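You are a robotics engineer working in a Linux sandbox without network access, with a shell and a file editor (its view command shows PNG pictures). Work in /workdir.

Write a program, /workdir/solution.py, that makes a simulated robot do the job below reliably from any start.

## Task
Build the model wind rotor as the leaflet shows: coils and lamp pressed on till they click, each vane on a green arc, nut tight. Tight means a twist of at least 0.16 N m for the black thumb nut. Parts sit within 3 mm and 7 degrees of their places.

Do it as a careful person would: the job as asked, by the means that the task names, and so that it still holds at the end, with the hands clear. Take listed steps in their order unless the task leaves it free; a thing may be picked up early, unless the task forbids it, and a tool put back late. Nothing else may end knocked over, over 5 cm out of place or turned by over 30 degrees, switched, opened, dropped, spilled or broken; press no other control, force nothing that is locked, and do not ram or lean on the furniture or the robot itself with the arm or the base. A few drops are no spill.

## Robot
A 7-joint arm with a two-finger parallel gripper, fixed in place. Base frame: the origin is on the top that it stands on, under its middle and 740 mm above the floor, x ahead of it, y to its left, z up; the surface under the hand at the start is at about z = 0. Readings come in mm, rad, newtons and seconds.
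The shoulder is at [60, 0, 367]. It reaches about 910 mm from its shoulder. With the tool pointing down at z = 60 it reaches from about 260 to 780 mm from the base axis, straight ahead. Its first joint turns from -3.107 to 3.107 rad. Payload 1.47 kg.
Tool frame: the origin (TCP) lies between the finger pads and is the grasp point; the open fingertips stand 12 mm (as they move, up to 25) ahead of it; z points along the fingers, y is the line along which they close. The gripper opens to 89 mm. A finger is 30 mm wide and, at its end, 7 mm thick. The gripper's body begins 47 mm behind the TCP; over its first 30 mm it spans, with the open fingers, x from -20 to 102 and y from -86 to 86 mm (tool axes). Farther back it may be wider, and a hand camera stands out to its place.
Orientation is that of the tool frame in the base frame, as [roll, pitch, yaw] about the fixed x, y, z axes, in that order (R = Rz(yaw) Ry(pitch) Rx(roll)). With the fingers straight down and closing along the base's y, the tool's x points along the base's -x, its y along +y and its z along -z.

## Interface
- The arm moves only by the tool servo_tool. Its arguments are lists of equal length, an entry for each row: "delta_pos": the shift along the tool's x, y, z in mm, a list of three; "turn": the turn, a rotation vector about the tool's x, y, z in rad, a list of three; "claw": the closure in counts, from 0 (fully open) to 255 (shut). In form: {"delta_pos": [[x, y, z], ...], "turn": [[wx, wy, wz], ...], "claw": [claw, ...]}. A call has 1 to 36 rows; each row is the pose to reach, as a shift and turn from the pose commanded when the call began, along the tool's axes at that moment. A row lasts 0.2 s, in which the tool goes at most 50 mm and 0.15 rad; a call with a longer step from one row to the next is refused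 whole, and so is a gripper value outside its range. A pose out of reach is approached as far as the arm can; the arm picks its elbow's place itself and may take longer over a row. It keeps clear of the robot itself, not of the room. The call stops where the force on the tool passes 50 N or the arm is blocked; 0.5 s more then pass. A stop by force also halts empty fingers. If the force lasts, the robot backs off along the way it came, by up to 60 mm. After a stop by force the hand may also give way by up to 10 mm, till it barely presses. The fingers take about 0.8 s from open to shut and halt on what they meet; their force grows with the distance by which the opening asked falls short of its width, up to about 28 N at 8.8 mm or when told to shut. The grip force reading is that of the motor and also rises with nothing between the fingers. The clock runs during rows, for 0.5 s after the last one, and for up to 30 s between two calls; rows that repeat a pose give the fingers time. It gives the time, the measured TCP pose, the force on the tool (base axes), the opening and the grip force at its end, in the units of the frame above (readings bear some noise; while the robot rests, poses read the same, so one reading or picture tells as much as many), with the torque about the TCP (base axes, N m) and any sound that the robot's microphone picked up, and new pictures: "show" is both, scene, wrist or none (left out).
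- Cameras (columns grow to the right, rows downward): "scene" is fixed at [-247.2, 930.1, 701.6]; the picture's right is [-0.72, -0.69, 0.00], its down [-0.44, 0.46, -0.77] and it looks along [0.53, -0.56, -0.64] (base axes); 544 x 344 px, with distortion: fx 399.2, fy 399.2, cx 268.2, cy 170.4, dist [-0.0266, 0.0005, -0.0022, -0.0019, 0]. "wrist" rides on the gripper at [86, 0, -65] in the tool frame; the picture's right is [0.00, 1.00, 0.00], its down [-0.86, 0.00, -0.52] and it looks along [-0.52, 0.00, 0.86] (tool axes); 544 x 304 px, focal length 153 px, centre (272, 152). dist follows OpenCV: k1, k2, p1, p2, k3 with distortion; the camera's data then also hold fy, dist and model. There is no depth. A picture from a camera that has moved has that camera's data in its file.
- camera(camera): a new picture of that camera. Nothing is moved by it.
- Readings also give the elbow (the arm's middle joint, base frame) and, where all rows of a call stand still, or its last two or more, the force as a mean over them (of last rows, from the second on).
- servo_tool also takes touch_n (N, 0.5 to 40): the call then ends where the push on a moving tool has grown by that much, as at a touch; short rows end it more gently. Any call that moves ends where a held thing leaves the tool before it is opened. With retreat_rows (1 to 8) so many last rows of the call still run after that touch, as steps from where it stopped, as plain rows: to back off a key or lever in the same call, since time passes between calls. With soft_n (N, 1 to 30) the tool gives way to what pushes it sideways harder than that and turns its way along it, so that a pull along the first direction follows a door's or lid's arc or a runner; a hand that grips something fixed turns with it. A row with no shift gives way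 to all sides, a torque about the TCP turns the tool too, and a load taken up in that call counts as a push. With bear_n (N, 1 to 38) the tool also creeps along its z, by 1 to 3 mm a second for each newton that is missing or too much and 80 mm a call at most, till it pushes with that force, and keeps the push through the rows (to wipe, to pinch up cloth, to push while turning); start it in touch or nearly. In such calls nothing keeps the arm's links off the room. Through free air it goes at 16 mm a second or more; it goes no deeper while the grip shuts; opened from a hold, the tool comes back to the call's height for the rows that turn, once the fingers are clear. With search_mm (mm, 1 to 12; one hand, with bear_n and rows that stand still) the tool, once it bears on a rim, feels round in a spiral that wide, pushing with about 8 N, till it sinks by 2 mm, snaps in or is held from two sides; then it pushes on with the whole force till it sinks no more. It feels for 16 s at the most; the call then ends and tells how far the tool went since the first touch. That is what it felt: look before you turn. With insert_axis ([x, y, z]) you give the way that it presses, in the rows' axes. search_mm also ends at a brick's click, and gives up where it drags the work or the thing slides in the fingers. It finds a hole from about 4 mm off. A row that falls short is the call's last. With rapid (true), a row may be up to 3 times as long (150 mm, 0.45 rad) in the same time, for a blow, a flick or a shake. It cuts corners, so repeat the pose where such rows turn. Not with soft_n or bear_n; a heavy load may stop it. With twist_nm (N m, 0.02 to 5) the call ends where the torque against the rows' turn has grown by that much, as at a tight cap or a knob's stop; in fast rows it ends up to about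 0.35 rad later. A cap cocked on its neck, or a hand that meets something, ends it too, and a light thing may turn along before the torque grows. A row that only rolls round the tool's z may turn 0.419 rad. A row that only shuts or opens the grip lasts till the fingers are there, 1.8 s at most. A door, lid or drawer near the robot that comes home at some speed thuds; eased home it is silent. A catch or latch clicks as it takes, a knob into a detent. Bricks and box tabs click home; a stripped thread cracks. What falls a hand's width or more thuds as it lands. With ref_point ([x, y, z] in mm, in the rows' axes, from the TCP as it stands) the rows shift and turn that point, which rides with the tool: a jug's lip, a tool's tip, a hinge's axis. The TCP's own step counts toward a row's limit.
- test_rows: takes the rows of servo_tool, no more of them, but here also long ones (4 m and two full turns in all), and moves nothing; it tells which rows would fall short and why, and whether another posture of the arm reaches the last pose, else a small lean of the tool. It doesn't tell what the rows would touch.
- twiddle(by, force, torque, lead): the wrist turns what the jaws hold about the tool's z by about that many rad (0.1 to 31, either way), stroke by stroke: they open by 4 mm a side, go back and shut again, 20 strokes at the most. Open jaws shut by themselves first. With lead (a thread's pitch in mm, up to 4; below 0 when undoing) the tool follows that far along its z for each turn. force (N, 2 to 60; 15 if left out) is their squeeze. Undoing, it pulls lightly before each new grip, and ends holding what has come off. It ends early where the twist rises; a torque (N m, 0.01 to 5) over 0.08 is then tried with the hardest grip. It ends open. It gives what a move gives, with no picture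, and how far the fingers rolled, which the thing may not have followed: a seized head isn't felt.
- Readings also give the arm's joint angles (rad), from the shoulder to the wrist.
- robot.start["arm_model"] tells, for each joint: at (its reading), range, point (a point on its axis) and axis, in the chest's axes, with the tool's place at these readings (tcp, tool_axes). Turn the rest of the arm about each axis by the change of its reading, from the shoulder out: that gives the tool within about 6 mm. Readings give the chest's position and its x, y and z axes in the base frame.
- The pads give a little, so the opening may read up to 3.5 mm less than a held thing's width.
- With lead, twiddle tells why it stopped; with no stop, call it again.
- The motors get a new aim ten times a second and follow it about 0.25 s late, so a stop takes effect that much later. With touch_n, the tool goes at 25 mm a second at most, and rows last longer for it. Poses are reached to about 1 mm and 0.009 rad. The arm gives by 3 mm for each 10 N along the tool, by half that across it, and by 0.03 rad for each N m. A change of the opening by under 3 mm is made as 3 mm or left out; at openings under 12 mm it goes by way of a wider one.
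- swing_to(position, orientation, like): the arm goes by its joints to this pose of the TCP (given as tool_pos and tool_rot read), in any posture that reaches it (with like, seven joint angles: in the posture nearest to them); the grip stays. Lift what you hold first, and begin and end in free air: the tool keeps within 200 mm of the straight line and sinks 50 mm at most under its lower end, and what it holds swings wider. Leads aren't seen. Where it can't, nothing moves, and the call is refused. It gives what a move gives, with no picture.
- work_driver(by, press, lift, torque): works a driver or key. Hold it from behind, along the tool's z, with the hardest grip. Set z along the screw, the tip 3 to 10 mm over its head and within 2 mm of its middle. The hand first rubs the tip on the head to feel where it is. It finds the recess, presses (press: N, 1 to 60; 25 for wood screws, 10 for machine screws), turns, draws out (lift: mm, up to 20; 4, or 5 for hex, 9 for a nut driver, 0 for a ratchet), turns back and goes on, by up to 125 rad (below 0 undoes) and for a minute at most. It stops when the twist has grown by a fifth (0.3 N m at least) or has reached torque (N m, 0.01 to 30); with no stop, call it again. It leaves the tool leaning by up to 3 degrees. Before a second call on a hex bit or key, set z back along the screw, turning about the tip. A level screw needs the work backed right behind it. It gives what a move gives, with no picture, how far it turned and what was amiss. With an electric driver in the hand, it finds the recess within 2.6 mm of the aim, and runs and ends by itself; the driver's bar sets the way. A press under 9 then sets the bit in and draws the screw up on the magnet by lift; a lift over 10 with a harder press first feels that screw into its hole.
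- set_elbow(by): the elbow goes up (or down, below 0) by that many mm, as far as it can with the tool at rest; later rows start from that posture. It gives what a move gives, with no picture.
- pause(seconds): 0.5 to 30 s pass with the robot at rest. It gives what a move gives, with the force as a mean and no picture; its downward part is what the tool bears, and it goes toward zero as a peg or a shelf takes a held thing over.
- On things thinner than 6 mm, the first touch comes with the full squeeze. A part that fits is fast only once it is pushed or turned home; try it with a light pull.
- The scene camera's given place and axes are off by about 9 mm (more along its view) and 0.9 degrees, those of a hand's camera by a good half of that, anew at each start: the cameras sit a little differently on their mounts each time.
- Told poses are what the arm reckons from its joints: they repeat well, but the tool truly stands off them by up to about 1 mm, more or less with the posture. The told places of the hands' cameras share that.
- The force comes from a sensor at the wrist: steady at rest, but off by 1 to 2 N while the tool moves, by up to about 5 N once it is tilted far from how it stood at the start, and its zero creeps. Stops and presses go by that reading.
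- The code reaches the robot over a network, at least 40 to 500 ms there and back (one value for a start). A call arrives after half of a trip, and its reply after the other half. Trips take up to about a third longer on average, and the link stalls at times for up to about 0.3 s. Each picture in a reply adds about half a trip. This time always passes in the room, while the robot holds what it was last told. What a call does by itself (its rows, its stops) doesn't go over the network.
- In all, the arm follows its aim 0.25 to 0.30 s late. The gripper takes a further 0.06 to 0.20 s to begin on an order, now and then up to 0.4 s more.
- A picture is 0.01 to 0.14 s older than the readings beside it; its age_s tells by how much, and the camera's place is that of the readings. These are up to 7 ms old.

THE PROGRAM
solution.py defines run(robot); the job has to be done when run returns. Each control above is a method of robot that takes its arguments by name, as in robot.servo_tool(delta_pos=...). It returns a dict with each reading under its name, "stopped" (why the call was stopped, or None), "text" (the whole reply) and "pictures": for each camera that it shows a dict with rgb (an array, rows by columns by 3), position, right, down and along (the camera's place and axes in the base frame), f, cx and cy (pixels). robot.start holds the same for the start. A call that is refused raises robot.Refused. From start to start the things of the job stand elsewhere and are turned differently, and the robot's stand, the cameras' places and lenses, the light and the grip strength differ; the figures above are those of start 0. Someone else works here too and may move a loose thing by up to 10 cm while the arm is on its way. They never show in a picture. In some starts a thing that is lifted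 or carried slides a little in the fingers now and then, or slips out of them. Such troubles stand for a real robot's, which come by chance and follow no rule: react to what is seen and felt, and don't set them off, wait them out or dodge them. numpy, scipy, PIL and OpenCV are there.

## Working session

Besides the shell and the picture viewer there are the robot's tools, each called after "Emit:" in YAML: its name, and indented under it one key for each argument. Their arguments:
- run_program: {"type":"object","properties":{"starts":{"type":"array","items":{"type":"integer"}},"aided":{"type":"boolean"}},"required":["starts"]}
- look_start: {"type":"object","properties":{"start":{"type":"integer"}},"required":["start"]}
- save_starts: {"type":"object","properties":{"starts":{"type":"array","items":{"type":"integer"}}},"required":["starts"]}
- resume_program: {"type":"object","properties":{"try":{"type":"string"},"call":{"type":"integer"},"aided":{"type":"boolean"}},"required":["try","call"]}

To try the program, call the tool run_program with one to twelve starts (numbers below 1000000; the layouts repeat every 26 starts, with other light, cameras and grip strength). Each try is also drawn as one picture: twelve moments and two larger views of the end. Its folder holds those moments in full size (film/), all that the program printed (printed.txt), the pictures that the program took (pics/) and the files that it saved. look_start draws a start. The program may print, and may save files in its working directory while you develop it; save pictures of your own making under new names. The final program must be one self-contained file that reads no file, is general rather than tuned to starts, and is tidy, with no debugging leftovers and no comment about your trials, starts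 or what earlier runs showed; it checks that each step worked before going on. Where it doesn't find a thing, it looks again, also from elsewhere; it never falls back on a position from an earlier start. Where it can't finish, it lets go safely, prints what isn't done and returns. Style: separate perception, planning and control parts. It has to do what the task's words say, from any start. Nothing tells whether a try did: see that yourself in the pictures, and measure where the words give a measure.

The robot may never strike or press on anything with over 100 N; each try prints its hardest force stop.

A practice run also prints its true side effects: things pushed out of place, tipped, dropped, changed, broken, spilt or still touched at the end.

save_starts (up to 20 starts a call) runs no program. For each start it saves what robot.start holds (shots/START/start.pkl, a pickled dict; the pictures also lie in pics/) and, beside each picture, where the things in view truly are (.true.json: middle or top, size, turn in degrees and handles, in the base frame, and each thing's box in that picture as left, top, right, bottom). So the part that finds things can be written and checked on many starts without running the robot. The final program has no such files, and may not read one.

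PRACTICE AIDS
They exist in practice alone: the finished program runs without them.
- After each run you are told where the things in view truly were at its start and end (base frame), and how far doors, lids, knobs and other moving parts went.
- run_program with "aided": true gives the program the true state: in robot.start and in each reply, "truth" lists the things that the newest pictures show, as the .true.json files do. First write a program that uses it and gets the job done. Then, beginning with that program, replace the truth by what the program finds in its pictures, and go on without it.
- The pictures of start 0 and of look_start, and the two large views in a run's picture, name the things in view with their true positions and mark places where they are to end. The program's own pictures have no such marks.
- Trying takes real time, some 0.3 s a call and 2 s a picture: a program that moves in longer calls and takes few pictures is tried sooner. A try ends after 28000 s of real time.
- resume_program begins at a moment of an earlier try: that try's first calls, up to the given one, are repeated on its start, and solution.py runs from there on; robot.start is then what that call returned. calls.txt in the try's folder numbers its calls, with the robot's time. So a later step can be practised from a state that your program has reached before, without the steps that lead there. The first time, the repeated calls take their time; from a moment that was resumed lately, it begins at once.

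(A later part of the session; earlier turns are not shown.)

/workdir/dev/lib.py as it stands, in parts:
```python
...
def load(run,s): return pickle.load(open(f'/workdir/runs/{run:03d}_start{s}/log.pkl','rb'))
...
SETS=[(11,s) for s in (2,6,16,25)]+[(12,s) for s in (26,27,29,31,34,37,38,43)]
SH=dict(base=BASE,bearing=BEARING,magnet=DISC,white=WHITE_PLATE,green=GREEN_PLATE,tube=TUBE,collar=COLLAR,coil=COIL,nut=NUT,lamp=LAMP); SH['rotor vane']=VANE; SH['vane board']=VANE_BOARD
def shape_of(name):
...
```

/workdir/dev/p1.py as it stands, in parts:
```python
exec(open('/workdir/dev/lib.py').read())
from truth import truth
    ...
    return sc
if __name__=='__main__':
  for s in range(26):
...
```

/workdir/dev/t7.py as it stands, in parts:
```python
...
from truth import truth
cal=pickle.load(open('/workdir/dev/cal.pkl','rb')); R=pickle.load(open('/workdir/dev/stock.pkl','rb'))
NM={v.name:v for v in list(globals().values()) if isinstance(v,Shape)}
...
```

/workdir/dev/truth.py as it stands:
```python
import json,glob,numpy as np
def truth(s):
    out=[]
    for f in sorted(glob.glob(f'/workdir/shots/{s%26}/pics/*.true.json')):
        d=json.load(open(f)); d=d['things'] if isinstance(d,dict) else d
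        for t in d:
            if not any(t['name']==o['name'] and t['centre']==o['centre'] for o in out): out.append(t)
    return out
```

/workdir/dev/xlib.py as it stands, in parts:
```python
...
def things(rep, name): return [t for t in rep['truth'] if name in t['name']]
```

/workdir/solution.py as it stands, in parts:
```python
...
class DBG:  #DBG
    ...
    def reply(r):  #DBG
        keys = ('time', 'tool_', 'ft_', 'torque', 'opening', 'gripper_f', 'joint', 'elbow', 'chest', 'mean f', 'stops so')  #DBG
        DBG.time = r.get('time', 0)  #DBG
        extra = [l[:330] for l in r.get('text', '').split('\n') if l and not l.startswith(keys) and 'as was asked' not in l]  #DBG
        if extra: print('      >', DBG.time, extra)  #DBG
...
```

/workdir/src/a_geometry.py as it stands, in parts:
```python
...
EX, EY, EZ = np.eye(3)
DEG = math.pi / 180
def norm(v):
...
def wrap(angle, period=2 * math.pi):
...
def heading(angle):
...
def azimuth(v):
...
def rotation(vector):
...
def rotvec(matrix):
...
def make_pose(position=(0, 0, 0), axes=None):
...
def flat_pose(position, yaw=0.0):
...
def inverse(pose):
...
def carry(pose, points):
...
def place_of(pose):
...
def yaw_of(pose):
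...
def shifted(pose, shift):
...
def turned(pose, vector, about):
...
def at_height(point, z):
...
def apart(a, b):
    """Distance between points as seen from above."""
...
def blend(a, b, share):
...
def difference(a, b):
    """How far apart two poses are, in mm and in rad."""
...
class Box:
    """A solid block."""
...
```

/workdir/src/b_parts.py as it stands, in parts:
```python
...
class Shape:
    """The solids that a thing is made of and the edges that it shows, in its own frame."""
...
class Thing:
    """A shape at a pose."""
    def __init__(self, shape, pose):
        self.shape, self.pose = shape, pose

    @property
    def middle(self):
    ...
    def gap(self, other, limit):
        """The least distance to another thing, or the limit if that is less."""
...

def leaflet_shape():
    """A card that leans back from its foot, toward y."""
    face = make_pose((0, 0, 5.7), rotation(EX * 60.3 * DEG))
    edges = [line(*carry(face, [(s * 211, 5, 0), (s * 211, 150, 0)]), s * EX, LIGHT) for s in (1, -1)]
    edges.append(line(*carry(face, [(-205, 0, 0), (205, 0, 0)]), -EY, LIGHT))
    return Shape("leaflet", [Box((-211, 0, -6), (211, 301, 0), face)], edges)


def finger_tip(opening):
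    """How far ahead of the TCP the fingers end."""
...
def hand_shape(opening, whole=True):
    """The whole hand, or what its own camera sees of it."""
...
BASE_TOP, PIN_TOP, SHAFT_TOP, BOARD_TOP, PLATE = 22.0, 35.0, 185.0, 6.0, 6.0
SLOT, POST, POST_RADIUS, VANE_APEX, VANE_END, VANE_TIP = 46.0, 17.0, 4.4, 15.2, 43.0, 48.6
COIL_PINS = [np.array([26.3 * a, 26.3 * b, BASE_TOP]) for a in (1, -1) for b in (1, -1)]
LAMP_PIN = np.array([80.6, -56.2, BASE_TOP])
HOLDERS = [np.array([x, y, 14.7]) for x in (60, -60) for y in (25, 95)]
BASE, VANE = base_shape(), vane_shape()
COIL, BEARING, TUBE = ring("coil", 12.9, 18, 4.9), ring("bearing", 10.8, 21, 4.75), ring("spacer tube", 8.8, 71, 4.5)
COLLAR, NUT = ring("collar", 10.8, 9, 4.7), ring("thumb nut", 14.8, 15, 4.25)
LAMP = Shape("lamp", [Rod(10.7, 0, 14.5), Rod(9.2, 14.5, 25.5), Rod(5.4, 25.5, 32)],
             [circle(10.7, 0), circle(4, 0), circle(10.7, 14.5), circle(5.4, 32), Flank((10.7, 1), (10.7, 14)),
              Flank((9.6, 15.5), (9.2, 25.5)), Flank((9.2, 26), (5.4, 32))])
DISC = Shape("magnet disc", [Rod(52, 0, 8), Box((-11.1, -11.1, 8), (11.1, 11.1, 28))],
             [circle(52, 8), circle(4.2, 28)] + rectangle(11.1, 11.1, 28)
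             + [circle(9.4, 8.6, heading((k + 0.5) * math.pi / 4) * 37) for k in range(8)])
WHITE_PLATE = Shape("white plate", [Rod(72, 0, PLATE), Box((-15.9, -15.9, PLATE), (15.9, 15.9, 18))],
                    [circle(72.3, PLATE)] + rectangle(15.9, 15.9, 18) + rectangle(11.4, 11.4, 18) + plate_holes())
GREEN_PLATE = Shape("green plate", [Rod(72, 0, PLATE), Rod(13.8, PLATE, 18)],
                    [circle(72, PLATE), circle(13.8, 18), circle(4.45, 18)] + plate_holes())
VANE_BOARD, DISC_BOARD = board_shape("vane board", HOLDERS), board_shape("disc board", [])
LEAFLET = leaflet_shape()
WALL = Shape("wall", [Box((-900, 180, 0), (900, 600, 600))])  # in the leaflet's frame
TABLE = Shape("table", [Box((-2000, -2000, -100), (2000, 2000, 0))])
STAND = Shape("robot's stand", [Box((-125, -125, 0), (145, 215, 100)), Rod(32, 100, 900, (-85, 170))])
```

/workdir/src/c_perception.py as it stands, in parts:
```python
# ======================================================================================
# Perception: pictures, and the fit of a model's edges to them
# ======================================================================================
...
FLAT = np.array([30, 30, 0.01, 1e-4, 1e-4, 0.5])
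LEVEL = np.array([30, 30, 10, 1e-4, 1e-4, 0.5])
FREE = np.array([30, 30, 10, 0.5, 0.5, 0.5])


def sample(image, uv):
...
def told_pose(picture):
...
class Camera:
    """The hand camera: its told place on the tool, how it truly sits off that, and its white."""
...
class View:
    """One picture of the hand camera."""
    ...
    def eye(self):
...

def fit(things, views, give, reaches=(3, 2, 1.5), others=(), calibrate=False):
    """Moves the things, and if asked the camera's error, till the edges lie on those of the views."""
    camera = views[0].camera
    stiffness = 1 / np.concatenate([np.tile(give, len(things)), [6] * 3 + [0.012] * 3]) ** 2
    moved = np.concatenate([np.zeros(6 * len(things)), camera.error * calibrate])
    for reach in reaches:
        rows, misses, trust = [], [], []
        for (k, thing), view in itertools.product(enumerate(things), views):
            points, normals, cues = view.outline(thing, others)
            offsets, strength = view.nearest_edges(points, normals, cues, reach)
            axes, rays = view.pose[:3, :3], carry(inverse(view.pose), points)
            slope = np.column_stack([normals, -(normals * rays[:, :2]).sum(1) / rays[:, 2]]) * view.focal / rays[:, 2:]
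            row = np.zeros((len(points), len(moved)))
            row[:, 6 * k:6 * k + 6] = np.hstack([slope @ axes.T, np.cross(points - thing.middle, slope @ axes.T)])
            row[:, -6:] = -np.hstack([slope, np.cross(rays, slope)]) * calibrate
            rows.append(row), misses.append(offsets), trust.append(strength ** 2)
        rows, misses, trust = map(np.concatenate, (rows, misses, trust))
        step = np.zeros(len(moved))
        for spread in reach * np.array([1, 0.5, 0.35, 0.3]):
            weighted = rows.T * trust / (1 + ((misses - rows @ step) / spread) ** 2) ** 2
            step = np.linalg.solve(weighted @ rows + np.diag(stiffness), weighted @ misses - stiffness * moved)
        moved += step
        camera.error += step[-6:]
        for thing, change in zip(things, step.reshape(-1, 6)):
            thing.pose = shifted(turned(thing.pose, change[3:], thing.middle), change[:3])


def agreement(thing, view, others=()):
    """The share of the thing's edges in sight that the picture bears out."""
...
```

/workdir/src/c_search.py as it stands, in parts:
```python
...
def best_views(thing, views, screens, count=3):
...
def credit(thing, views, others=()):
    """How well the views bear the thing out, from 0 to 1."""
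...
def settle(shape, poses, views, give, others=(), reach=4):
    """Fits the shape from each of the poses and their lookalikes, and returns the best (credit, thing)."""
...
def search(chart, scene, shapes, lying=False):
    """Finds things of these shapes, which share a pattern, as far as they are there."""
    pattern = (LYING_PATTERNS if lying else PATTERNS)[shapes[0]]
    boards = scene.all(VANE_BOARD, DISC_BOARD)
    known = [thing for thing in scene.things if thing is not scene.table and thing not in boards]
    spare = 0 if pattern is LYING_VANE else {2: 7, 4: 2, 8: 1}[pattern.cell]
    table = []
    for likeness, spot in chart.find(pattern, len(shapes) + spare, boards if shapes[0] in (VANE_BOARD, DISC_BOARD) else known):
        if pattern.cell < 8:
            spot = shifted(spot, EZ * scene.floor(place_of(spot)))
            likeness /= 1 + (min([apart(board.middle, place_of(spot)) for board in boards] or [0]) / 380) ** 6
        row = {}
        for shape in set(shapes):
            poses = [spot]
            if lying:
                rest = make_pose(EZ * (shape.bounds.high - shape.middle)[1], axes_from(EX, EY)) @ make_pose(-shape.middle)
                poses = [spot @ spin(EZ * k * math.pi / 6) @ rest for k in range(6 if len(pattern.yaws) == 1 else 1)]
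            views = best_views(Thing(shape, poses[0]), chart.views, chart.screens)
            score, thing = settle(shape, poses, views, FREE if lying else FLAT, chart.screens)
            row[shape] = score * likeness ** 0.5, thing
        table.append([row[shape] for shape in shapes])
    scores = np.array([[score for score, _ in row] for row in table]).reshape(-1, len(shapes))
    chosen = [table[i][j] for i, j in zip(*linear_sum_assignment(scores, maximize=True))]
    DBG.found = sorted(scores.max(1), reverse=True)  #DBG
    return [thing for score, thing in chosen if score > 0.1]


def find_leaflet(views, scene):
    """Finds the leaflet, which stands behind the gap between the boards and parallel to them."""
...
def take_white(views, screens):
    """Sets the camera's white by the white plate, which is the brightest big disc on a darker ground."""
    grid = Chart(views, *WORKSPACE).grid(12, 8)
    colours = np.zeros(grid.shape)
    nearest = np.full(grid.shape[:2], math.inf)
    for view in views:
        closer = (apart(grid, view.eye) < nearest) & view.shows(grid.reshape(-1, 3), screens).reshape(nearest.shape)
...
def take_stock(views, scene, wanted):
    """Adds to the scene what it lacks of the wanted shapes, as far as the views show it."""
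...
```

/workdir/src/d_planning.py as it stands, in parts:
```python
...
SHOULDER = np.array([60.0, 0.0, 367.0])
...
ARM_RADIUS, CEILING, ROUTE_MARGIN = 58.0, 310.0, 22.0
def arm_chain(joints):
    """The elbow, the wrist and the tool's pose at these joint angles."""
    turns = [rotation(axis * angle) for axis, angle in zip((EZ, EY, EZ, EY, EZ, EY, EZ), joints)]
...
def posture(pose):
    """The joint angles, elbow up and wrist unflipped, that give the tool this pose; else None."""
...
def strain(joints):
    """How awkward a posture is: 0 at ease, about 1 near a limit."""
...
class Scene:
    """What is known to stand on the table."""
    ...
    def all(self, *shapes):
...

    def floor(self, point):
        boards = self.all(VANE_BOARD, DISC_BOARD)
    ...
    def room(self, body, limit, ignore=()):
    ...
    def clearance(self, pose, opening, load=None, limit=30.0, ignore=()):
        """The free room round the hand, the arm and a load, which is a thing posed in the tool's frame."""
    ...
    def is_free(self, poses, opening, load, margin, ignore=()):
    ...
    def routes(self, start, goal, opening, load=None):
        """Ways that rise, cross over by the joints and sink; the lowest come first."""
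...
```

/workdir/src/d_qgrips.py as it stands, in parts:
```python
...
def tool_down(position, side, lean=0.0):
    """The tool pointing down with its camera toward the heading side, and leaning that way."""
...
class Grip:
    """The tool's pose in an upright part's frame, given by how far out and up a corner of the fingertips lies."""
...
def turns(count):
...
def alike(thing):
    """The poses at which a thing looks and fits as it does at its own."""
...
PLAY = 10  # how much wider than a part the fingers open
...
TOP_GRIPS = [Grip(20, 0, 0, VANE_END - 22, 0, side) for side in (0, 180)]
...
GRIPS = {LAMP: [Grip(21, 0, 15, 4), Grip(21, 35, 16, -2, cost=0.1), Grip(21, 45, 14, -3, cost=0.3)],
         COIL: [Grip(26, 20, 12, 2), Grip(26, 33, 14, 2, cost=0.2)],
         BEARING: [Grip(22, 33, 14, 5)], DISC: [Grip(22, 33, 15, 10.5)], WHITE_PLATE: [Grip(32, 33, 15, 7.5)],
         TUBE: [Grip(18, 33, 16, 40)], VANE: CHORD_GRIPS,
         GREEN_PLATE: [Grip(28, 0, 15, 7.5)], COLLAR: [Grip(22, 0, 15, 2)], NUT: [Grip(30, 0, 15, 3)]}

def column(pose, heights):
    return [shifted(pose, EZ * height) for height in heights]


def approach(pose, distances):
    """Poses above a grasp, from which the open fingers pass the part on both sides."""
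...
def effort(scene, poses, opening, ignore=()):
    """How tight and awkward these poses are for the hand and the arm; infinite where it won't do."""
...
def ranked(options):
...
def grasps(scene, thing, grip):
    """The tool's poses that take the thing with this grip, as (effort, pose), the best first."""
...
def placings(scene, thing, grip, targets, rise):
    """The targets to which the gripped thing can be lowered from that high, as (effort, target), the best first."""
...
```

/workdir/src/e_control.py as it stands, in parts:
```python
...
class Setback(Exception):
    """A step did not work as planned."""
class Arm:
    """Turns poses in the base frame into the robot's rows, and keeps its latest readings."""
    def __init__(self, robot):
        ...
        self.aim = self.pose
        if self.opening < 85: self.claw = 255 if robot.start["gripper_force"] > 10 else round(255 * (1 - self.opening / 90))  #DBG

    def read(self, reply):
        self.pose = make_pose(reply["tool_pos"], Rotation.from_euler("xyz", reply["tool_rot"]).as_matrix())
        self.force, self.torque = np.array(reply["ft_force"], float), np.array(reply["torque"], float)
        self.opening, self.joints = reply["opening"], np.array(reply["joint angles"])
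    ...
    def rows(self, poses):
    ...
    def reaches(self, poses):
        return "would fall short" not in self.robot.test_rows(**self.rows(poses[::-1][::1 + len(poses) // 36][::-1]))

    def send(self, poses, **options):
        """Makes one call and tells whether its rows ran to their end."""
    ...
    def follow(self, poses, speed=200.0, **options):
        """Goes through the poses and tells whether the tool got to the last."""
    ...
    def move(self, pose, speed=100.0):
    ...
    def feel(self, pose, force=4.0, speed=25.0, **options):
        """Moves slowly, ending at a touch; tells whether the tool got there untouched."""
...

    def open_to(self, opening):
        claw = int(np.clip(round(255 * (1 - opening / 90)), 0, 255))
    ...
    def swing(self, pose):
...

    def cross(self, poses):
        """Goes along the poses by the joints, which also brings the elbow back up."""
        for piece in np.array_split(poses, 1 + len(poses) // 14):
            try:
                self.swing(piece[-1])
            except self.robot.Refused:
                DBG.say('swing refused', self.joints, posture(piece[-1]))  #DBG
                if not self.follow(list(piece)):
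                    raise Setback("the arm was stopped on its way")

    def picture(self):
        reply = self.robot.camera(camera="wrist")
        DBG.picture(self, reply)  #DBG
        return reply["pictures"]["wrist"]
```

```bash
cd /workdir && python3 - <<'E'
s=open('src/c_perception.py').read()
s=s.replace('''FREE = np.array([30, 30, 10, 0.5, 0.5, 0.5])
''','''FREE = np.array([30, 30, 10, 0.5, 0.5, 0.5])
PINCHED = np.array([10, 0.5, 10, 0.005, 0.3, 0.005])  # along and about the tool's axes
''')
s=s.replace("others=(), calibrate=False):","others=(), calibrate=False, frame=np.eye(3)):")
s=s.replace("row[:, 6 * k:6 * k + 6] = np.hstack([slope @ axes.T, np.cross(points - thing.middle, slope @ axes.T)])",
"pull = slope @ axes.T\n            row[:, 6 * k:6 * k + 6] = np.hstack([pull @ frame, np.cross(points - thing.middle, pull) @ frame])")
s=s.replace("turned(thing.pose, change[3:], thing.middle), change[:3])","turned(thing.pose, frame @ change[3:], thing.middle), frame @ change[:3])")
open('src/c_perception.py','w').write(s)
s=open('src/b_parts.py').read()
s=s.replace('''def leaflet_shape():
    """A card that leans back from its foot, toward y."""''','''def leaflet_shapes():
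    """A card that leans back from its foot, toward y; and the room round it and up to the wall, to be kept out of."""''')
s=s.replace('''    return Shape("leaflet", [Box((-211, 0, -6), (211, 301, 0), face)], edges)''','''    return (Shape("leaflet", [Box((-211, 0, -6), (211, 301, 0), face)], edges),
            Shape("backdrop", [Box((-222, 10, -60), (222, 312, 8), face), Box((-900, 180, 0), (900, 600, 600))]))''')
s=s.replace('''LEAFLET = leaflet_shape()
WALL = Shape("wall", [Box((-900, 180, 0), (900, 600, 600))])  # in the leaflet's frame
''','LEAFLET, BACKDROP = leaflet_shapes()\n')
s=s.replace('''        self.shape, self.pose = shape, pose
''','''        self.shape, self.pose, self.built_in = shape, pose, False
''')
open('src/b_parts.py','w').write(s)
s=open('src/d_planning.py').read()
s=s.replace('''    def floor(self, point):''','''    def loose(self, *shapes):
        return [thing for thing in self.all(*shapes) if not thing.built_in]

    def built(self, *shapes):
        return [thing for thing in self.all(*shapes) if thing.built_in]

    def screens(self, thing):
        """The things that may hide this one."""
        return [other for other in self.things if other is not thing and other.shape not in (TABLE, BACKDROP, VANE_BOARD, DISC_BOARD)
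                and apart(other.middle, thing.middle) < other.shape.size + thing.shape.size + 80]

    def floor(self, point):''')
open('src/d_planning.py','w').write(s)
s=open('src/c_search.py').read()
s=s.replace("if thing is not scene.table and thing not in boards]","if thing.shape not in (TABLE, BACKDROP) and thing not in boards]")
open('src/c_search.py','w').write(s)
s=open('src/e_control.py').read()
s=s.replace('''    def open_to(self''','''    def search(self, force, radius):
        """Bears down and feels round for a hole."""
        self.send([self.aim] * 2, bear_n=force, search_mm=radius, insert_axis=(-self.aim[2, :3]).tolist())

    def trim(self, pose):
        """Takes out what the tool stands off the pose, in free air."""
        for _ in range(3):
            if max(np.divide(difference(self.pose, pose), (0.55, 0.006))) > 1:
                self.aim = blend(self.aim, self.pose, 0.7)
                self.feel(pose, 6)

    def open_to(self''')
open('src/e_control.py','w').write(s)
E
cat >> src/d_qgrips.py <<'E'


def plans(scene, things, grips, targets, rise):
    """The ways to bring one of the things to one of the targets, as (effort, thing, grip, tool pose), the best first."""
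    options = []
    for thing, grip in itertools.product(things, grips):
        taking = grasps(scene, thing, grip)[:6]
        for placing, _ in placings(scene, thing, grip, targets, rise)[:1] if taking else ():
            options += [(cost + placing + grip.cost, thing, grip, pose) for cost, pose in taking]
    return ranked(options)


def viewpoints(point, height, offset, joints):
    """Tool poses that high above the point and that far beside it, as (effort, pose), the best first."""
    outward, options = azimuth(point - SHOULDER), []
    for side, lean in itertools.product(outward + np.arange(-150, 151, 30) * DEG, np.array([0, 15, 30, 45, -20, -35]) * DEG):
        pose = tool_down(point + EZ * height - heading(side) * offset, side)
        pose = turned(pose, heading(outward - math.pi / 2) * lean, point)
        angles = posture(pose)
        if angles is not None:
            options.append((strain(angles) + 3 * abs(lean) + 0.3 * abs(angles[6] - joints[6]), pose))
    return ranked(options)
E
cat > src/e_worker.py <<'E'


class Worker:
    """The skills that the job is made of: going, looking, taking and putting."""

    def __init__(self, robot):
        self.arm, self.scene, self.load = Arm(robot), Scene(), None
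        self.camera = Camera(robot.start["pictures"]["wrist"], self.arm.pose) if not DBG.resume else None

    # ---- going

    def glide(self, goal):
        """Goes straight to the pose, feeling its way where the room is tight."""
        arm = self.arm
        way = steps(arm.aim, goal, 15, 0.1)
        for roomy, poses in itertools.groupby(way, lambda pose: self.scene.is_free([pose], arm.opening, self.load, 14)):
            *_, last = poses
            if not (arm.follow([last], 120) if roomy else arm.feel(last, 7)):
                raise Setback("the arm was stopped on its way")

    def go(self, goal):
        """Goes to the pose, and tells whether there was a way."""
        arm = self.arm
        shift, turn = difference(arm.aim, goal)
        way = steps(arm.aim, goal, 15, 0.1)
        if shift < 100 and turn < 0.7 and self.scene.is_free(way, arm.opening, self.load, 6) and arm.reaches(way):
            self.glide(goal)
            return True
        route = next(self.scene.routes(arm.aim, goal, arm.opening, self.load), None)
        if route is None:
            DBG.say('no route', place_of(goal))  #DBG
            return False
        if route[0] is not arm.aim:
            self.glide(route[0])
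        if not arm.cross(route[1:-1]):
            return False
        if route[-2] is not goal:
            if not arm.reaches([goal]):
                return False
            self.glide(goal)
        return True

    # ---- looking

    def view(self):
        return View(self.camera, self.arm.picture(), self.arm.opening)

    def look(self, point, height, count, offset=45):
        """Views of the point from different sides."""
        views = []
        for least in [80 * DEG] * count + [25 * DEG] * count:
            for _, pose in viewpoints(point, height, offset, self.arm.joints) if len(views) < count else ():
                if (all(difference(pose, view.tool)[1] > least for view in views)
                        and self.scene.is_free([pose], self.arm.opening, self.load, ROUTE_MARGIN + 2) and self.go(pose)):
                    views.append(self.view())
                    break
        if not views and height < 200:
            return self.look(point, height + 50, count, offset)
        if not views:
            raise Setback("there is no place to look from")
        return views

    def sweep(self):
        """Views of the whole table from high up."""
        arm, views = self.arm, []
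        side, here = math.copysign(math.pi / 2, -arm.joints[6]), azimuth(place_of(arm.pose) - SHOULDER)

        def post(angle):
            return tool_down(at_height(SHOULDER + heading(angle) * (420 if angle > 1.4 else 380), 290), angle + side)

        if arm.pose[2, 3] > 250 and not self.scene.all(BASE):
            arm.cross([post(here)])
        for angle in np.arange(100, -126, -25)[::1 if here > -0.2 else -1] * DEG:
            if self.go(post(angle)):
                views.append(self.view())
        return views

    def inspect(self, thing):
        """Looks closely at a loose thing and corrects its pose; returns the views, or None if it isn't there."""
        views = self.look(at_height(thing.middle, 2 * thing.middle[2] - 6), 60, 2)
        others, give = self.scene.screens(thing), FLAT if thing.upright else FREE
        shapes = next((pair for pair in LOOKALIKES if thing.shape in pair and thing.upright), [thing.shape])
        score, seen = max((settle(shape, [thing.pose], views, give, others, 8) for shape in shapes), key=lambda found: found[0])
        DBG.say('inspect', thing.shape.name, '->', seen.shape.name, score, seen.middle - thing.middle, DBG.error(seen))  #DBG
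        if score < 0.33:
            self.scene.things.remove(thing)
            return None
        same, thing.shape, thing.pose = seen.shape is thing.shape, seen.shape, seen.pose
        return views if same else None

    # ---- taking and putting

    def take(self, thing, grip, pose, views):
        """Takes the thing up with the tool at this pose, and tells whether the arm could get there."""
        arm, others = self.arm, self.scene.screens(thing)
        arm.open_to(grip.width + PLAY)
        if not self.go(*approach(pose, [45])) or not arm.reaches([pose]):
            return False
        DBG.tag = 'pre'  #DBG
        view = self.view()
        thing.pose = pose @ inverse(grip.pose)
        fit([thing], views + [view], FLAT if thing.upright else FREE, (3, 2, 1.5), others)
        DBG.say('pre', agreement(thing, view, others), DBG.error(thing), arm.joints)  #DBG
        DBG.note(thing=thing.pose, shape=thing.shape.name)  #DBG
        if agreement(thing, view, others) < 0.2:
            raise Setback(f"the {thing.shape.name} is no longer where it was")
        pose = thing.pose @ grip.pose
        arm.trim(*approach(pose, [40]))
        if not arm.feel(pose, 3):
            DBG.say('touched', place_of(arm.pose) - place_of(pose), arm.force)  #DBG
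            if difference(arm.pose, pose)[0] > 3:
                raise Setback(f"the fingers met something on their way to the {thing.shape.name}")
            arm.move(shifted(arm.pose, EZ * 0.7))
        off = inverse(arm.pose) @ pose
        arm.open_to(0)
        DBG.say('gripped', arm.opening, place_of(off), arm.force)  #DBG
        if not -4.5 < arm.opening - grip.width < 2.5:
            arm.open_to(grip.width + PLAY)
            raise Setback(f"the fingers missed the {thing.shape.name}")
        self.scene.things.remove(thing)
        self.load = Thing(thing.shape, make_pose(place_of(off) * [1, 0, 1], rotation(rotvec(off) * EY)) @ inverse(grip.pose))
        self.grip = grip
        DBG.tag = 'gripped'  #DBG
        self.first_seen = self.see_load(self.view())
        if not arm.feel(shifted(arm.aim, EZ * 25), 15):
            raise Setback(f"the {thing.shape.name} didn't come up")
        return True

    def see_load(self, view):
        """The load's pose in the tool's frame, as the view shows it."""
        held = Thing(self.load.shape, view.tool @ self.load.pose)
        DBG.note(load=self.load.pose, shape=held.shape.name); e = DBG.error(held)  #DBG
        fit([held], [view], PINCHED, (4, 3, 2, 1.5), frame=view.tool[:3, :3])
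        seen = inverse(view.tool) @ held.pose
        DBG.say('load', agreement(held, view), carry(seen, held.shape.middle) - self.load.middle, rotvec(seen @ inverse(self.load.pose)) / DEG, 'model', e)  #DBG
        return seen

    def bring(self, targets, rise):
        """Carries the load to that high above the best of the targets, and returns that target."""
        for _, target in placings(self.scene, None, self.grip, targets, rise)[:6]:
            goal = target @ inverse(self.load.pose)
            if self.go(shifted(goal, EZ * (rise + 6))) and self.arm.reaches(column(goal, (rise / 2, 0))):
                DBG.tag = 'over'  #DBG
                self.see_load(self.view())
                DBG.note(target=target)  #DBG
                self.arm.trim(shifted(goal, EZ * (rise + 4)))
                return target
        raise Setback(f"there is no way to the {self.load.shape.name}'s place")

    def height_over(self, target):
        return (self.arm.pose @ self.load.pose)[2, 3] - target[2, 3]

    def sink(self, target, height, force):
        """Lowers the load to that high above the target, and tells whether it got there untouched."""
        arm = self.arm
        free = arm.feel(shifted(arm.aim, EZ * (height - self.height_over(target))), force)
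        DBG.say('sink', height, free, place_of(arm.pose @ self.load.pose) - place_of(target), arm.force)  #DBG
        return free

    def enter(self, target, rise):
        """Gets the load over the pins, or its pins into the holes, that it meets that high above the target."""
        arm, depth = self.arm, min(8, rise + 1)
        if not self.sink(target, rise - depth, 3) and self.height_over(target) > rise - 0.45 * depth:
            arm.search(6, 4)
            DBG.say('search', place_of(arm.pose @ self.load.pose) - place_of(target), arm.force)  #DBG
            if self.height_over(target) > rise - 0.45 * depth:
                raise Setback(f"the {self.load.shape.name} didn't go on")
        DBG.note(entered=arm.pose)  #DBG

    def release(self, pose, built_in=True):
        """Lets go of the load, which is to stay at this pose, and rises clear of it."""
        arm, thing = self.arm, Thing(self.load.shape, pose)
        arm.open_to(self.grip.width + PLAY)
        thing.built_in, self.load = built_in, None
        self.scene.things.append(thing)
        tips = carry(arm.pose, [(x, 0, finger_tip(arm.opening)) for x in (15, -15)])[:, 2].min()
        top = carry(pose, thing.shape.points)[:, 2].max()
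        if not arm.feel(shifted(arm.aim, EZ * max(10, top - tips + 10)), 7):
            raise Setback("the fingers caught on something")
        return thing

    def press(self, thing):
        """Presses the thing down with shut fingers till it clicks."""
        arm, top = self.arm, shifted(thing.pose, EZ * (thing.shape.height + 2))
        poses = [(finger.cost, top @ turn @ finger.pose) for finger in PRESSING for turn in turns(24)]
        options = ranked((cost + 0.3 * difference(arm.pose, pose)[1] + effort(self.scene, column(pose, (-3, 15)), 0, [thing]), pose)
                         for cost, pose in poses)
        arm.open_to(0)
        for _, pose in options[:6]:
            if self.go(shifted(pose, EZ * 8)) and arm.reaches([shifted(pose, -EZ * 15)]):
                break
        else:
            raise Setback(f"there is no way to press the {thing.shape.name}")
        arm.sounds.clear()
        rest = arm.force[2]
        arm.feel(shifted(pose, -EZ * 5), 3)
        while not arm.sounds and arm.force[2] - rest < 40 and arm.pose[2, 3] > pose[2, 3] - 6:
            arm.send([shifted(arm.aim, -EZ * 1.5)])
            DBG.say('press', place_of(arm.pose) - place_of(pose), arm.force)  #DBG
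        arm.move(shifted(pose, EZ * 15), 50)
        if not any("snap" in sound for sound in arm.sounds):
            raise Setback(f"the {thing.shape.name} didn't click")
E
cat > src/f_task.py <<'E'


# ======================================================================================
# The job
# ======================================================================================

FURNITURE = [VANE_BOARD, DISC_BOARD, BASE]
KIT = [GREEN_PLATE, WHITE_PLATE, DISC, LAMP, BEARING, NUT, COLLAR, TUBE] + 4 * [VANE, COIL]
LOOKALIKES = (COIL, NUT), (LAMP, BEARING)
SEATS = {BEARING: 22, DISC: 43, WHITE_PLATE: 51, TUBE: 71, GREEN_PLATE: 143, COLLAR: 161, NUT: 170}


class Job(Worker):
    """The leaflet's steps."""

    @property
    def base(self):
        return self.scene.all(BASE)[0]

    def map_table(self, views, wanted):
        self.scene = scene = Scene()
        take_stock(views, scene, FURNITURE)
        if len(scene.all(*FURNITURE)) < len(FURNITURE):
            raise Setback("the base and the boards weren't found")
        leaflet = find_leaflet(views, scene)
        scene.things += [leaflet, Thing(BACKDROP, leaflet.pose)]
        take_stock(views, scene, wanted)

    def survey(self):
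        """Finds everything on the table, and how the camera truly sits on the hand."""
        DBG.tag = 'sweep'  #DBG
        views = [self.view()] + self.sweep()
        take_white(views, [self.scene.stand])
        self.map_table(views, [GREEN_PLATE, WHITE_PLATE])
        marks, screens = self.scene.all(GREEN_PLATE, WHITE_PLATE, BASE), self.scene.all(STAND, LEAFLET)
        if len(marks) < 3:
            raise Setback("the rotor's plates weren't found")
        fit(marks, views, FLAT, (6, 5, 4, 3, 2), screens, calibrate=True)
        self.map_table(views, KIT)
        DBG.say('stock', self.camera.error, DBG.stock[-8:])  #DBG
        DBG.tag = 'green'  #DBG
        plate = self.scene.all(GREEN_PLATE)[0]
        top = at_height(plate.middle, 24)
        close = self.look(top, 110, 1, -20) + self.look(top, 50, 3)
        fit([plate], views + close, FLAT, (5, 4, 3, 2, 1.5), self.scene.screens(plate), calibrate=True)
        DBG.say('calibrated', self.camera.error[:3], self.camera.error[3:] / DEG, np.array([agreement(plate, v) for v in close]))  #DBG
        DBG.tag = 'base'  #DBG
        close = self.look(at_height(self.base.middle, 80), 150, 3)
        for thing in self.scene.all(*FURNITURE, *KIT):
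            fit([thing], best_views(thing, views + close, screens), FLAT if thing.upright else FREE, (3, 2, 1.5), screens)
        DBG.say('base', place_of(self.base.pose), yaw_of(self.base.pose) / DEG, credit(self.base, close), DBG.error(self.base))  #DBG

    def look_for(self, near=None):
        """Looks for the parts that are missing, near a point or on the whole table."""
        DBG.tag = 'again'  #DBG
        views = self.sweep() if near is None else self.look(at_height(near, 10), 170, 2, 20)
        take_stock(views, self.scene, KIT)

    def fetch(self, shape, targets, rise):
        """Takes up a part of this shape so that it can be brought to one of the targets."""
        for _ in range(5):
            if not self.scene.loose(shape):
                self.look_for()
                continue
            options = plans(self.scene, self.scene.loose(shape), GRIPS[shape], targets, rise)
            if not options:
                raise Setback(f"there is no way to take the {shape.name}")
            thing = options[0][1]
            DBG.tag = 'inspect'  #DBG
            views = self.inspect(thing)
            if not views:
                self.look_for(thing.middle)
                continue
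            for _, _, grip, pose in plans(self.scene, [thing], GRIPS[shape], targets, rise)[:6]:
                if self.take(thing, grip, pose, views):
                    return
        raise Setback(f"the {shape.name} wasn't found")

    def clip_on(self, shape, pin):
        targets = [self.base.pose @ make_pose(pin) @ turn for turn in turns(24)]
        rise = PIN_TOP - BASE_TOP
        self.fetch(shape, [shifted(target, EZ * 4) for target in targets], rise)
        target = shifted(self.bring([shifted(target, EZ * 4) for target in targets], rise - 4), -EZ * 4)
        self.enter(target, rise)
        self.press(self.release(target))

    def thread_on(self, shape):
        """Slides a part down the shaft."""
        keyed = {WHITE_PLATE: DISC, GREEN_PLATE: WHITE_PLATE}.get(shape)
        yaw = yaw_of(self.scene.built(keyed)[0].pose) if keyed else 0
        seat = flat_pose(at_height(place_of(self.base.pose), SEATS[shape]), yaw)
        drop = 15 if shape is BEARING else 0
        targets = [shifted(seat, EZ * drop) @ turn for turn in turns(4 if keyed else 24)]
        rise = SHAFT_TOP - SEATS[shape] - drop
        self.fetch(shape, targets, rise)
        target = self.bring(targets, rise)
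        rest = self.arm.force
        self.enter(target, rise)
        for _ in range(6):
            if self.sink(target, 0 if drop else -2, 5) or self.height_over(target) < 2:
                break
            self.arm.move(shifted(self.arm.pose, at_height((self.arm.force - rest) * 0.05, 0.5)))
        thing = self.release(shifted(target, -EZ * drop))
        self.review(thing)

    def review(self, thing):
        DBG.tag = 'review'  #DBG
        views = self.look(at_height(place_of(self.base.pose), 80), 140, 1)
        seen = Thing(thing.shape, thing.pose)
        fit([seen], views, LEVEL, (4, 3, 2, 1.5), self.scene.screens(thing))
        DBG.note(thing=thing.pose, shape=thing.shape.name)  #DBG
        DBG.say('review', credit(seen, views, self.scene.screens(thing)), seen.middle - thing.middle, wrap(yaw_of(seen.pose) - yaw_of(thing.pose)) / DEG, DBG.error(thing))  #DBG
        if thing.shape in (DISC, WHITE_PLATE):
            thing.pose = flat_pose(place_of(thing.pose), yaw_of(seen.pose))

    def set_vane(self):
        board, rise = self.scene.all(VANE_BOARD)[0], VANE_TIP - VANE_END
        holders = [board.pose @ make_pose(holder + EZ * VANE_END) @ turn for holder in HOLDERS for turn in turns(2)]
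        holders = [pose for pose in holders if self.scene.room(Thing(VANE, pose), 5, [board]) >= 5
                   and any(posture(pose @ grip.pose) is not None for grip in TOP_GRIPS)]
        self.fetch(VANE, holders, rise)
        target = self.bring(holders, rise)
        self.enter(target, rise)
        vane = self.release(target, False)
        DBG.tag = 'stood'  #DBG
        views = self.inspect(vane)
        plate = self.scene.built(WHITE_PLATE)[0]
        slots = [plate.pose @ turn @ make_pose((SLOT, 0, PLATE + VANE_END)) for turn in turns(4)]
        slots = [slot for slot in slots if all(apart(place_of(slot), other.middle) > 20 for other in self.scene.built(VANE))]
        for _, _, grip, pose in plans(self.scene, [vane], TOP_GRIPS, slots, rise) if views else ():
            if self.take(vane, grip, pose, views):
                break
        else:
            raise Setback("the vane can't be taken from its holder")
        target = self.bring(slots, rise)
        self.enter(target, rise)
        self.release(target)
        self.review(plate)

    def steps(self):
        return ([("survey of the table", self.survey), ("lamp", lambda: self.clip_on(LAMP, LAMP_PIN))]
                + [("coil", functools.partial(self.clip_on, COIL, pin)) for pin in COIL_PINS]
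                + [(shape.name, functools.partial(self.thread_on, shape)) for shape in (BEARING, DISC, WHITE_PLATE, TUBE)]
                + 4 * [("vane", self.set_vane)])


def run(robot):
    job = Job(robot)
    first = DBG.restore(job)  #DBG
    try:
        for k, (name, step) in enumerate(job.steps()):
            if k < first: continue  #DBG
            DBG.checkpoint(job, k, name)  #DBG
            step()
        DBG.checkpoint(job, k + 1, 'end')  #DBG
    except Setback as setback:
        print("Not done:", name, setback)
    finally:
        DBG.save()
E
cat > src/dbg.py <<'E'


class DBG:  #DBG
    log, tag, time, truth, stock, resume, points, lines = [], '', 0, None, [], None, {}, []  #DBG
    @staticmethod  #DBG
    def reply(r):  #DBG
        keys = ('time', 'tool_', 'ft_', 'torque', 'opening', 'gripper_f', 'joint', 'elbow', 'chest', 'mean f', 'stops so')  #DBG
        DBG.time = r.get('time', 0)  #DBG
        extra = [l[:330] for l in r.get('text', '').split('\n') if l and not l.startswith(keys) and 'as was asked' not in l]  #DBG
        if extra: DBG.say('    >', extra)  #DBG
    @staticmethod  #DBG
    def picture(arm, r):  #DBG
        pic = dict(r['pictures']['wrist']); DBG.truth = r.get('truth')  #DBG
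        pic.update(tag=DBG.tag, pose=arm.pose, q=arm.joints, opening=arm.opening, truth=r.get('truth'), time=DBG.time, step=max(DBG.points, default=0)); DBG.log.append(pic)  #DBG
    @staticmethod  #DBG
    def note(**k):  #DBG
        if DBG.log: DBG.log[-1].update(k)  #DBG
    @staticmethod  #DBG
    def error(thing):  #DBG
        key = {'vane': 'rotor vane', 'white plate': 'white', 'green plate': 'green'}.get(thing.shape.name, thing.shape.name)  #DBG
        t = min([t for t in DBG.truth or [] if key in t['name']], key=lambda t: norm(thing.middle - t['centre']), default=None)  #DBG
        if not t: return ''  #DBG
        per = {'vane': 180, 'base': 360, 'white plate': 90, 'green plate': 90, 'magnet disc': 90}.get(thing.shape.name)  #DBG
        return 'ERR%s' % np.round(thing.middle - t['centre'], 1) + (' yaw %.1f' % wrap(yaw_of(thing.pose) / DEG - t['yaw'], per) if per else '') + ' tilt %d' % t['tilt']  #DBG
    @staticmethod  #DBG
    def say(*a):  #DBG
        DBG.lines.append(' '.join(' '.join(str(np.round(x, 2) if isinstance(x, (float, np.floating)) else np.round(x, 1) if isinstance(x, np.ndarray) else x).split()) for x in (DBG.time, '#%d' % (len(DBG.log) - 1)) + a))  #DBG
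    @staticmethod  #DBG
    def checkpoint(job, k, name):  #DBG
        import copy; DBG.say('=====', k, name)  #DBG
        DBG.points[k] = copy.deepcopy(dict(step=k, time=DBG.time, camera=vars(job.camera), claw=job.arm.claw, aim=job.arm.aim, things=[dict(vars(t), shape=t.shape.name) for t in job.scene.things[2:]]))  #DBG
    @staticmethod  #DBG
    def restore(job):  #DBG
        s = DBG.resume  #DBG
        if not s: return 0  #DBG
        job.camera = Camera.__new__(Camera); vars(job.camera).update(s['camera']); job.arm.claw, job.arm.aim = s['claw'], s['aim']  #DBG
        job.scene = DBG.scene(s)  #DBG
        return s['step']  #DBG
    @staticmethod  #DBG
    def scene(s):  #DBG
        scene = Scene(); names = {v.name: v for v in list(globals().values()) if isinstance(v, Shape)}  #DBG
        for t in s['things']: scene.things.append(Thing(None, None)); vars(scene.things[-1]).update(t, shape=names[t['shape']])  #DBG
        return scene  #DBG
    @staticmethod  #DBG
    def save():  #DBG
        import pickle; pickle.dump(DBG.log, open('log.pkl', 'wb')); pickle.dump(DBG.points, open('points.pkl', 'wb')); open('say.txt', 'w').write('\n'.join(DBG.lines) + '\n')  #DBG
np.set_printoptions(precision=2, suppress=True, linewidth=170)  #DBG
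E
python3 - <<'E'
s=open('/workdir/src/e_control.py').read()
a=s.index('    def cross(self'); b=s.index('    def picture(self')
s=s[:a]+'''    def cross(self, poses):
        """Goes along the poses by the joints, which keeps the elbow up; tells whether the arm could."""
        for piece in np.array_split(poses, 1 + len(poses) // 14):
            try:
                self.swing(piece[-1])
            except self.robot.Refused as why:
                DBG.say('swing refused', why, self.joints, posture(piece[-1]))  #DBG
                if not self.reaches(list(piece)):
                    return False
                if not self.follow(list(piece)):
                    raise Setback("the arm was stopped on its way")
        return True

'''+s[b:]
s=s.replace('''        return "would fall short" not in self.robot.test_rows(**self.rows(poses[::-1][::1 + len(poses) // 36][::-1]))''','''        reply = self.robot.test_rows(**self.rows(poses[::-1][::1 + len(poses) // 36][::-1]))
        if "would fall short" in reply: DBG.say(reply["would fall short"][:200], posture(poses[-1]))  #DBG
        return "would fall short" not in reply''')
s=s.replace('''        if self.opening < 85: self.claw = 255 if robot.start["gripper_force"] > 10 else round(255 * (1 - self.opening / 90))  #DBG
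''','')
open('/workdir/src/e_control.py','w').write(s)
E
cat > build.sh <<'E'
#!/bin/bash
# build.sh : debug build;  build.sh RUN START STEP : resume build (prints the call number);  build.sh final
cd /workdir
L="src/a_geometry.py src/dbg.py $(ls src/[b-z]_*.py)"
if [ "$1" = final ]; then cat ${L/src\/dbg.py/} | grep -v '#DBG' | sed 's/ if not DBG.resume else None//' > solution.py
else cat $L > solution.py
  if [ -n "$3" ]; then python3 dev/resume.py "$@"; fi
fi
python3 -c "import solution" && wc -l solution.py
E
head -5 runs/012_start26/calls.txt | cut -c1-150; ./build.sh
```

```text
1 0.1 s camera
2 1.5 s swing_to
3 2.9 s swing_to
4 3.2 s camera
5 5.0 s swing_to
1515 solution.py
```

```bash
cd /workdir && cat > dev/resume.py <<'E'
import sys,pickle,base64
run,start,step=map(int,sys.argv[1:4]); d=f'/workdir/runs/{run:03d}_start{start}'
s=pickle.load(open(d+'/points.pkl','rb'))[step]
calls=[l.split() for l in open(d+'/calls.txt')]
print('resume',d,[c[:1]+c[3:] for c in calls if abs(float(c[1])-s['time'])<0.06])
open('/workdir/solution.py','a').write("\nimport pickle,base64\nDBG.resume=pickle.loads(base64.b64decode(%r))\n"%base64.b64encode(pickle.dumps(s)))
E
python3 - <<'E'
s=open('/workdir/src/d_qgrips.py').read()
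if 'PRESSING' not in s:
    s=s.replace('''

def column(''','''PRESSING = [Grip(0, 0, 15, 0), Grip(0, 20, 0, 0, cost=0.2), Grip(0, 33, 0, 0, cost=0.5)]


def column(''',1)
    open('/workdir/src/d_qgrips.py','w').write(s)
E
grep -n -B2 -A3 "^PRESSING" src/d_qgrips.py; ls src; ./build.sh; python3 -m pyflakes solution.py 2>&1 | head
```

```text
48-         TUBE: [Grip(18, 33, 16, 40)], VANE: CHORD_GRIPS,
49-         GREEN_PLATE: [Grip(28, 0, 15, 7.5)], COLLAR: [Grip(22, 0, 15, 2)], NUT: [Grip(30, 0, 15, 3)]}
50:PRESSING = [Grip(0, 0, 15, 0), Grip(0, 20, 0, 0, cost=0.2), Grip(0, 33, 0, 0, cost=0.5)]
51-
52-
53-def column(pose, heights):
a_geometry.py
b_parts.py
c_perception.py
c_search.py
d_planning.py
d_qgrips.py
dbg.py
e_control.py
e_worker.py
f_task.py
1516 solution.py
python3.13: No module named pyflakes
```

```bash
cd /workdir && cat > dev/mock.py <<'E'
# flow/planning test with a kinematic stand-in for the robot and perception stubbed out
exec(open('/workdir/dev/lib.py').read())
NM={v.name:v for v in list(globals().values()) if isinstance(v,Shape)}
class Mock:
    class Refused(Exception): pass
    def __init__(s):
        st=pickle.load(open('/workdir/shots/0/start.pkl','rb')); s.start=st; s.T=make_pose(st['tool_pos'],Rotation.from_euler('xyz',st['tool_rot']).as_matrix()); s.o=89; s.t=0; s.n=0
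        s.pic=st['pictures']['wrist']; s.mount=inverse(s.T)@told_pose(s.pic); s.w=0
    def rep(s,text=''):
        s.n+=1; q=posture(s.T)
        return {'time':round(s.t,1),'tool_pos':place_of(s.T),'tool_rot':Rotation.from_matrix(s.T[:3,:3]).as_euler('xyz'),'ft_force':[0,0,0],'torque':[0,0,0],'opening':s.o,'joint angles':np.zeros(7) if q is None else q,'text':text,'stopped':None}
    def servo_tool(s,delta_pos,turn,claw,**k):
        s.T=s.T@make_pose(delta_pos[-1],rotation(turn[-1])); s.t+=.2*len(claw)+.8
        f=sys._getframe(); 
        while f and f.f_code.co_name not in('take','press'): f=f.f_back
        if claw[-1]<255: s.w=0
        elif f and f.f_code.co_name=='take': s.w=f.f_locals['grip'].width
        s.o=max(s.w,90*(1-claw[-1]/255)); return s.rep('heard: snap' if f and f.f_code.co_name=='press' else '')
    def test_rows(s,**k): return {}
    def twiddle(s,**k): return s.rep()
    def pause(s,**k): return s.rep()
    def swing_to(s,position,orientation,like): s.T=make_pose(position,Rotation.from_euler('xyz',orientation).as_matrix()); s.t+=2; return s.rep()
    def camera(s,camera):
        P=s.T@s.mount; return {'pictures':{'wrist':dict(s.pic,position=P[:3,3],right=P[:3,0],down=P[:3,1],along=P[:3,2])}}
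def fit(*a,**k): pass
def agreement(*a): return .8
def credit(*a): return .8
def take_white(*a): pass
def settle(shape,poses,*a,**k): return (.8 if any(t.shape is shape and apart(place_of(t.pose),place_of(poses[0]))<3 for t in WORLD) else .6),Thing(shape,poses[0])
def find_leaflet(v,sc): return [t for t in WORLD if t.shape is LEAFLET][0]
def take_stock(v,sc,w,*a): sc.things+=[Thing(t.shape,t.pose) for t in WORLD if t.shape in w and not sc.all(t.shape)]
def worlds():
    W={s%26:[Thing(NM[n],p) for n,p in r[1]] for s,r in pickle.load(open('/workdir/dev/stock.pkl','rb')).items() if s!=25}
    for f in sorted(glob.glob('/workdir/runs/*/points.pkl')):
        P=pickle.load(open(f,'rb'))
        if 1 in P and len(P[1]['things'])>=21: W[int(f.split('start')[1].split('/')[0].split('_')[0])%26]=DBG.scene(P[1]).things
    return W
def one(s):
    global WORLD
    WORLD=W[s]; DBG.lines.clear(); DBG.log.clear(); m=Mock(); t=time.time(); DBG.save=lambda:0
    import io,contextlib; o=io.StringIO()
    with contextlib.redirect_stdout(o): run(m)
    open(f'/tmp/mock{s}.txt','w').write('\n'.join(DBG.lines))
    print(s,'cpu %.0f sim %.0f calls %d pics %d noroute %d'%(time.time()-t,m.t,m.n,len(DBG.log),sum('no route' in l for l in DBG.lines)),' | '.join(o.getvalue().split('\n'))[:300],flush=True)
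W=worlds()
if __name__=='__main__':
    from multiprocessing import Pool
    with Pool(2) as p: p.map(one,[int(a) for a in sys.argv[1:]] or sorted(W),1)
E
OMP_NUM_THREADS=1 python3 dev/mock.py 2>&1 | tail -30
```

```text
0 cpu 1 sim 40 calls 20 pics 18 noroute 0 Not done: lamp there is no way to take the lamp | 
1 cpu 1 sim 41 calls 21 pics 18 noroute 0 Not done: lamp there is no way to take the lamp | 
3 cpu 1 sim 41 calls 21 pics 18 noroute 0 Not done: lamp there is no way to take the lamp | 
5 cpu 1 sim 41 calls 21 pics 18 noroute 0 Not done: lamp there is no way to take the lamp | 
6 cpu 0 sim 40 calls 20 pics 18 noroute 0 Not done: lamp there is no way to take the lamp | 
8 cpu 15 sim 607 calls 332 pics 89 noroute 4 Not done: vane there is no way to take the vane | 
11 cpu 1 sim 44 calls 23 pics 18 noroute 0 Not done: lamp there is no way to take the lamp | 
2 cpu 19 sim 678 calls 380 pics 100 noroute 1 Not done: vane there is no way to take the vane | 
12 cpu 2 sim 58 calls 31 pics 22 noroute 6 Not done: lamp there is no way to the lamp's place | 
17 cpu 1 sim 40 calls 20 pics 18 noroute 0 Not done: lamp there is no way to take the lamp | 
16 cpu 1 sim 41 calls 21 pics 18 noroute 0 Not done: lamp there is no way to take the lamp | 
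```

```bash
cd /workdir && cat > dev/p2.py <<'E'
__name__='x'; exec(open('/workdir/dev/mock.py').read())
def why(sc,pose,op,ign=()):
    if posture(pose) is None: return 'ik'
    h=Thing(hand_shape(round(op)),pose); g=min((h.gap(t,20),t.shape.name) for t in sc.things if t not in ign); return '%s %.1f/%.1f'%(g[1][:6],g[0],sc.clearance(pose,op,None,20,ign))
for s in (0,1,6,16):
    sc=Scene(); sc.things=W[s]; t=sc.all(LAMP)[0]; b=sc.all(BASE)[0]
    T=[shifted(b.pose@make_pose(LAMP_PIN)@u,EZ*4) for u in turns(24)]
    print(s,t.middle,t.pose[:3,2],apart(place_of(T[0]),SHOULDER))
    for g in GRIPS[LAMP]: print('  ',len(grasps(sc,t,g)),len(placings(sc,t,g,T,9)),why(sc,alike(t)[0]@g.pose,31,[t]),[why(sc,x@g.pose,31,[t]) for x in T[::4]])
E
OMP_NUM_THREADS=1 python3 dev/p2.py; for s in 8 2; do grep -c "=====" /tmp/mock$s.txt; tail -3 /tmp/mock$s.txt; done; tail -4 /tmp/mock12.txt
```

```text
0 [286.47 479.09  16.55] [-0.96  0.25 -0.11] 399.81479353218543
   0 20 table -50.0/-50.0 ['base 8.4/8.4', 'base 8.4/8.4', 'base 8.4/8.4', 'base 8.4/8.4', 'base 8.4/8.4', 'base 8.4/8.4']
   0 7 vane b -0.4/-0.4 ['leafle -2.9/-4.1', 'base 2.3/2.3', 'base -2.3/-2.3', 'base -2.4/-2.4', 'base 2.3/2.3', 'base 3.1/3.1']
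   0 9 vane b -0.6/-0.6 ['leafle -3.0/-50.0', 'base 1.3/1.3', 'base -11.6/-11.6', 'base -2.2/-2.2', 'base 1.3/1.3', 'base 1.7/1.7']
1 [380.   200.23  12.26] [ 1.   -0.03 -0.01] 342.302067331989
   0 21 ik ['base 8.4/8.4', 'base 8.4/8.4', 'ik', 'base 8.4/8.4', 'base 8.4/8.4', 'base 8.4/8.4']
   0 13 ik ['base 2.3/2.3', 'base 2.3/2.3', 'ik', 'base -2.4/-2.4', 'base 2.3/2.3', 'leafle -2.7/-2.7']
   0 11 ik ['base 1.3/1.3', 'base 1.3/1.3', 'base -11.6/-11.6', 'base -2.2/-2.2', 'base 1.3/1.3', 'leafle -2.9/-35.2']
6 [597.38 160.63  20.67] [-0.08 -0.97  0.21] 414.8843049817686
   0 20 table -15.1/-15.1 ['base 8.4/8.4', 'base 8.4/8.4', 'base 8.4/8.4', 'ik', 'base 8.4/8.4', 'base 8.4/8.4']
   0 9 vane b -2.3/-2.3 ['leafle -2.5/-2.5', 'base 2.3/2.3', 'base -2.3/-2.3', 'ik', 'ik', 'leafle -2.3/-2.3']
   0 9 vane b -0.3/-0.3 ['leafle -2.7/-24.4', 'base 1.3/1.3', 'base -11.6/-11.6', 'ik', 'ik', 'leafle -2.9/-15.6']
16 [214.34 252.17  22.  ] [0. 0. 1.] 202.3543596137465
   8 0 vane 0.2/0.2 ['base 8.4/8.4', 'ik', "robot' 2.8/2.8", 'base 8.4/8.4', 'base 8.4/8.4', "robot' 2.8/2.8"]
   0 7 vane -2.3/-1.7 ["robot' -40.9/-40.9", 'ik', 'base -2.3/-2.3', 'base -2.4/-2.4', 'base 2.3/2.3', "robot' -2.7/-2.7"]
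   0 7 vane b -3.1/-3.1 ["robot' -42.3/-42.3", 'ik', 'ik', 'base -2.2/-2.2', 'base 1.3/1.3', "robot' -3.7/-3.7"]
13
598.0 #87 sink -1.0 True [ 0. 0. -1.] [0. 0. 0.]
606.8 #88 review 0.8 [0. 0. 0.] 0.0 
606.8 #88 ===== 12 vane14
669.6 #98 sink -1.0 True [ 0. -0. -1.] [0. 0. 0.]
678.4 #99 review 0.8 [0. 0. 0.] 0.0 
678.4 #99 ===== 13 vane58.0 #21 no route [317.9 37.6 66.6]
58.0 #21 no route [314.9 32.9 66.6]
58.0 #21 no route [310.9 29. 66.6]
58.0 #21 no route [305.9 26.4 66.6]
```

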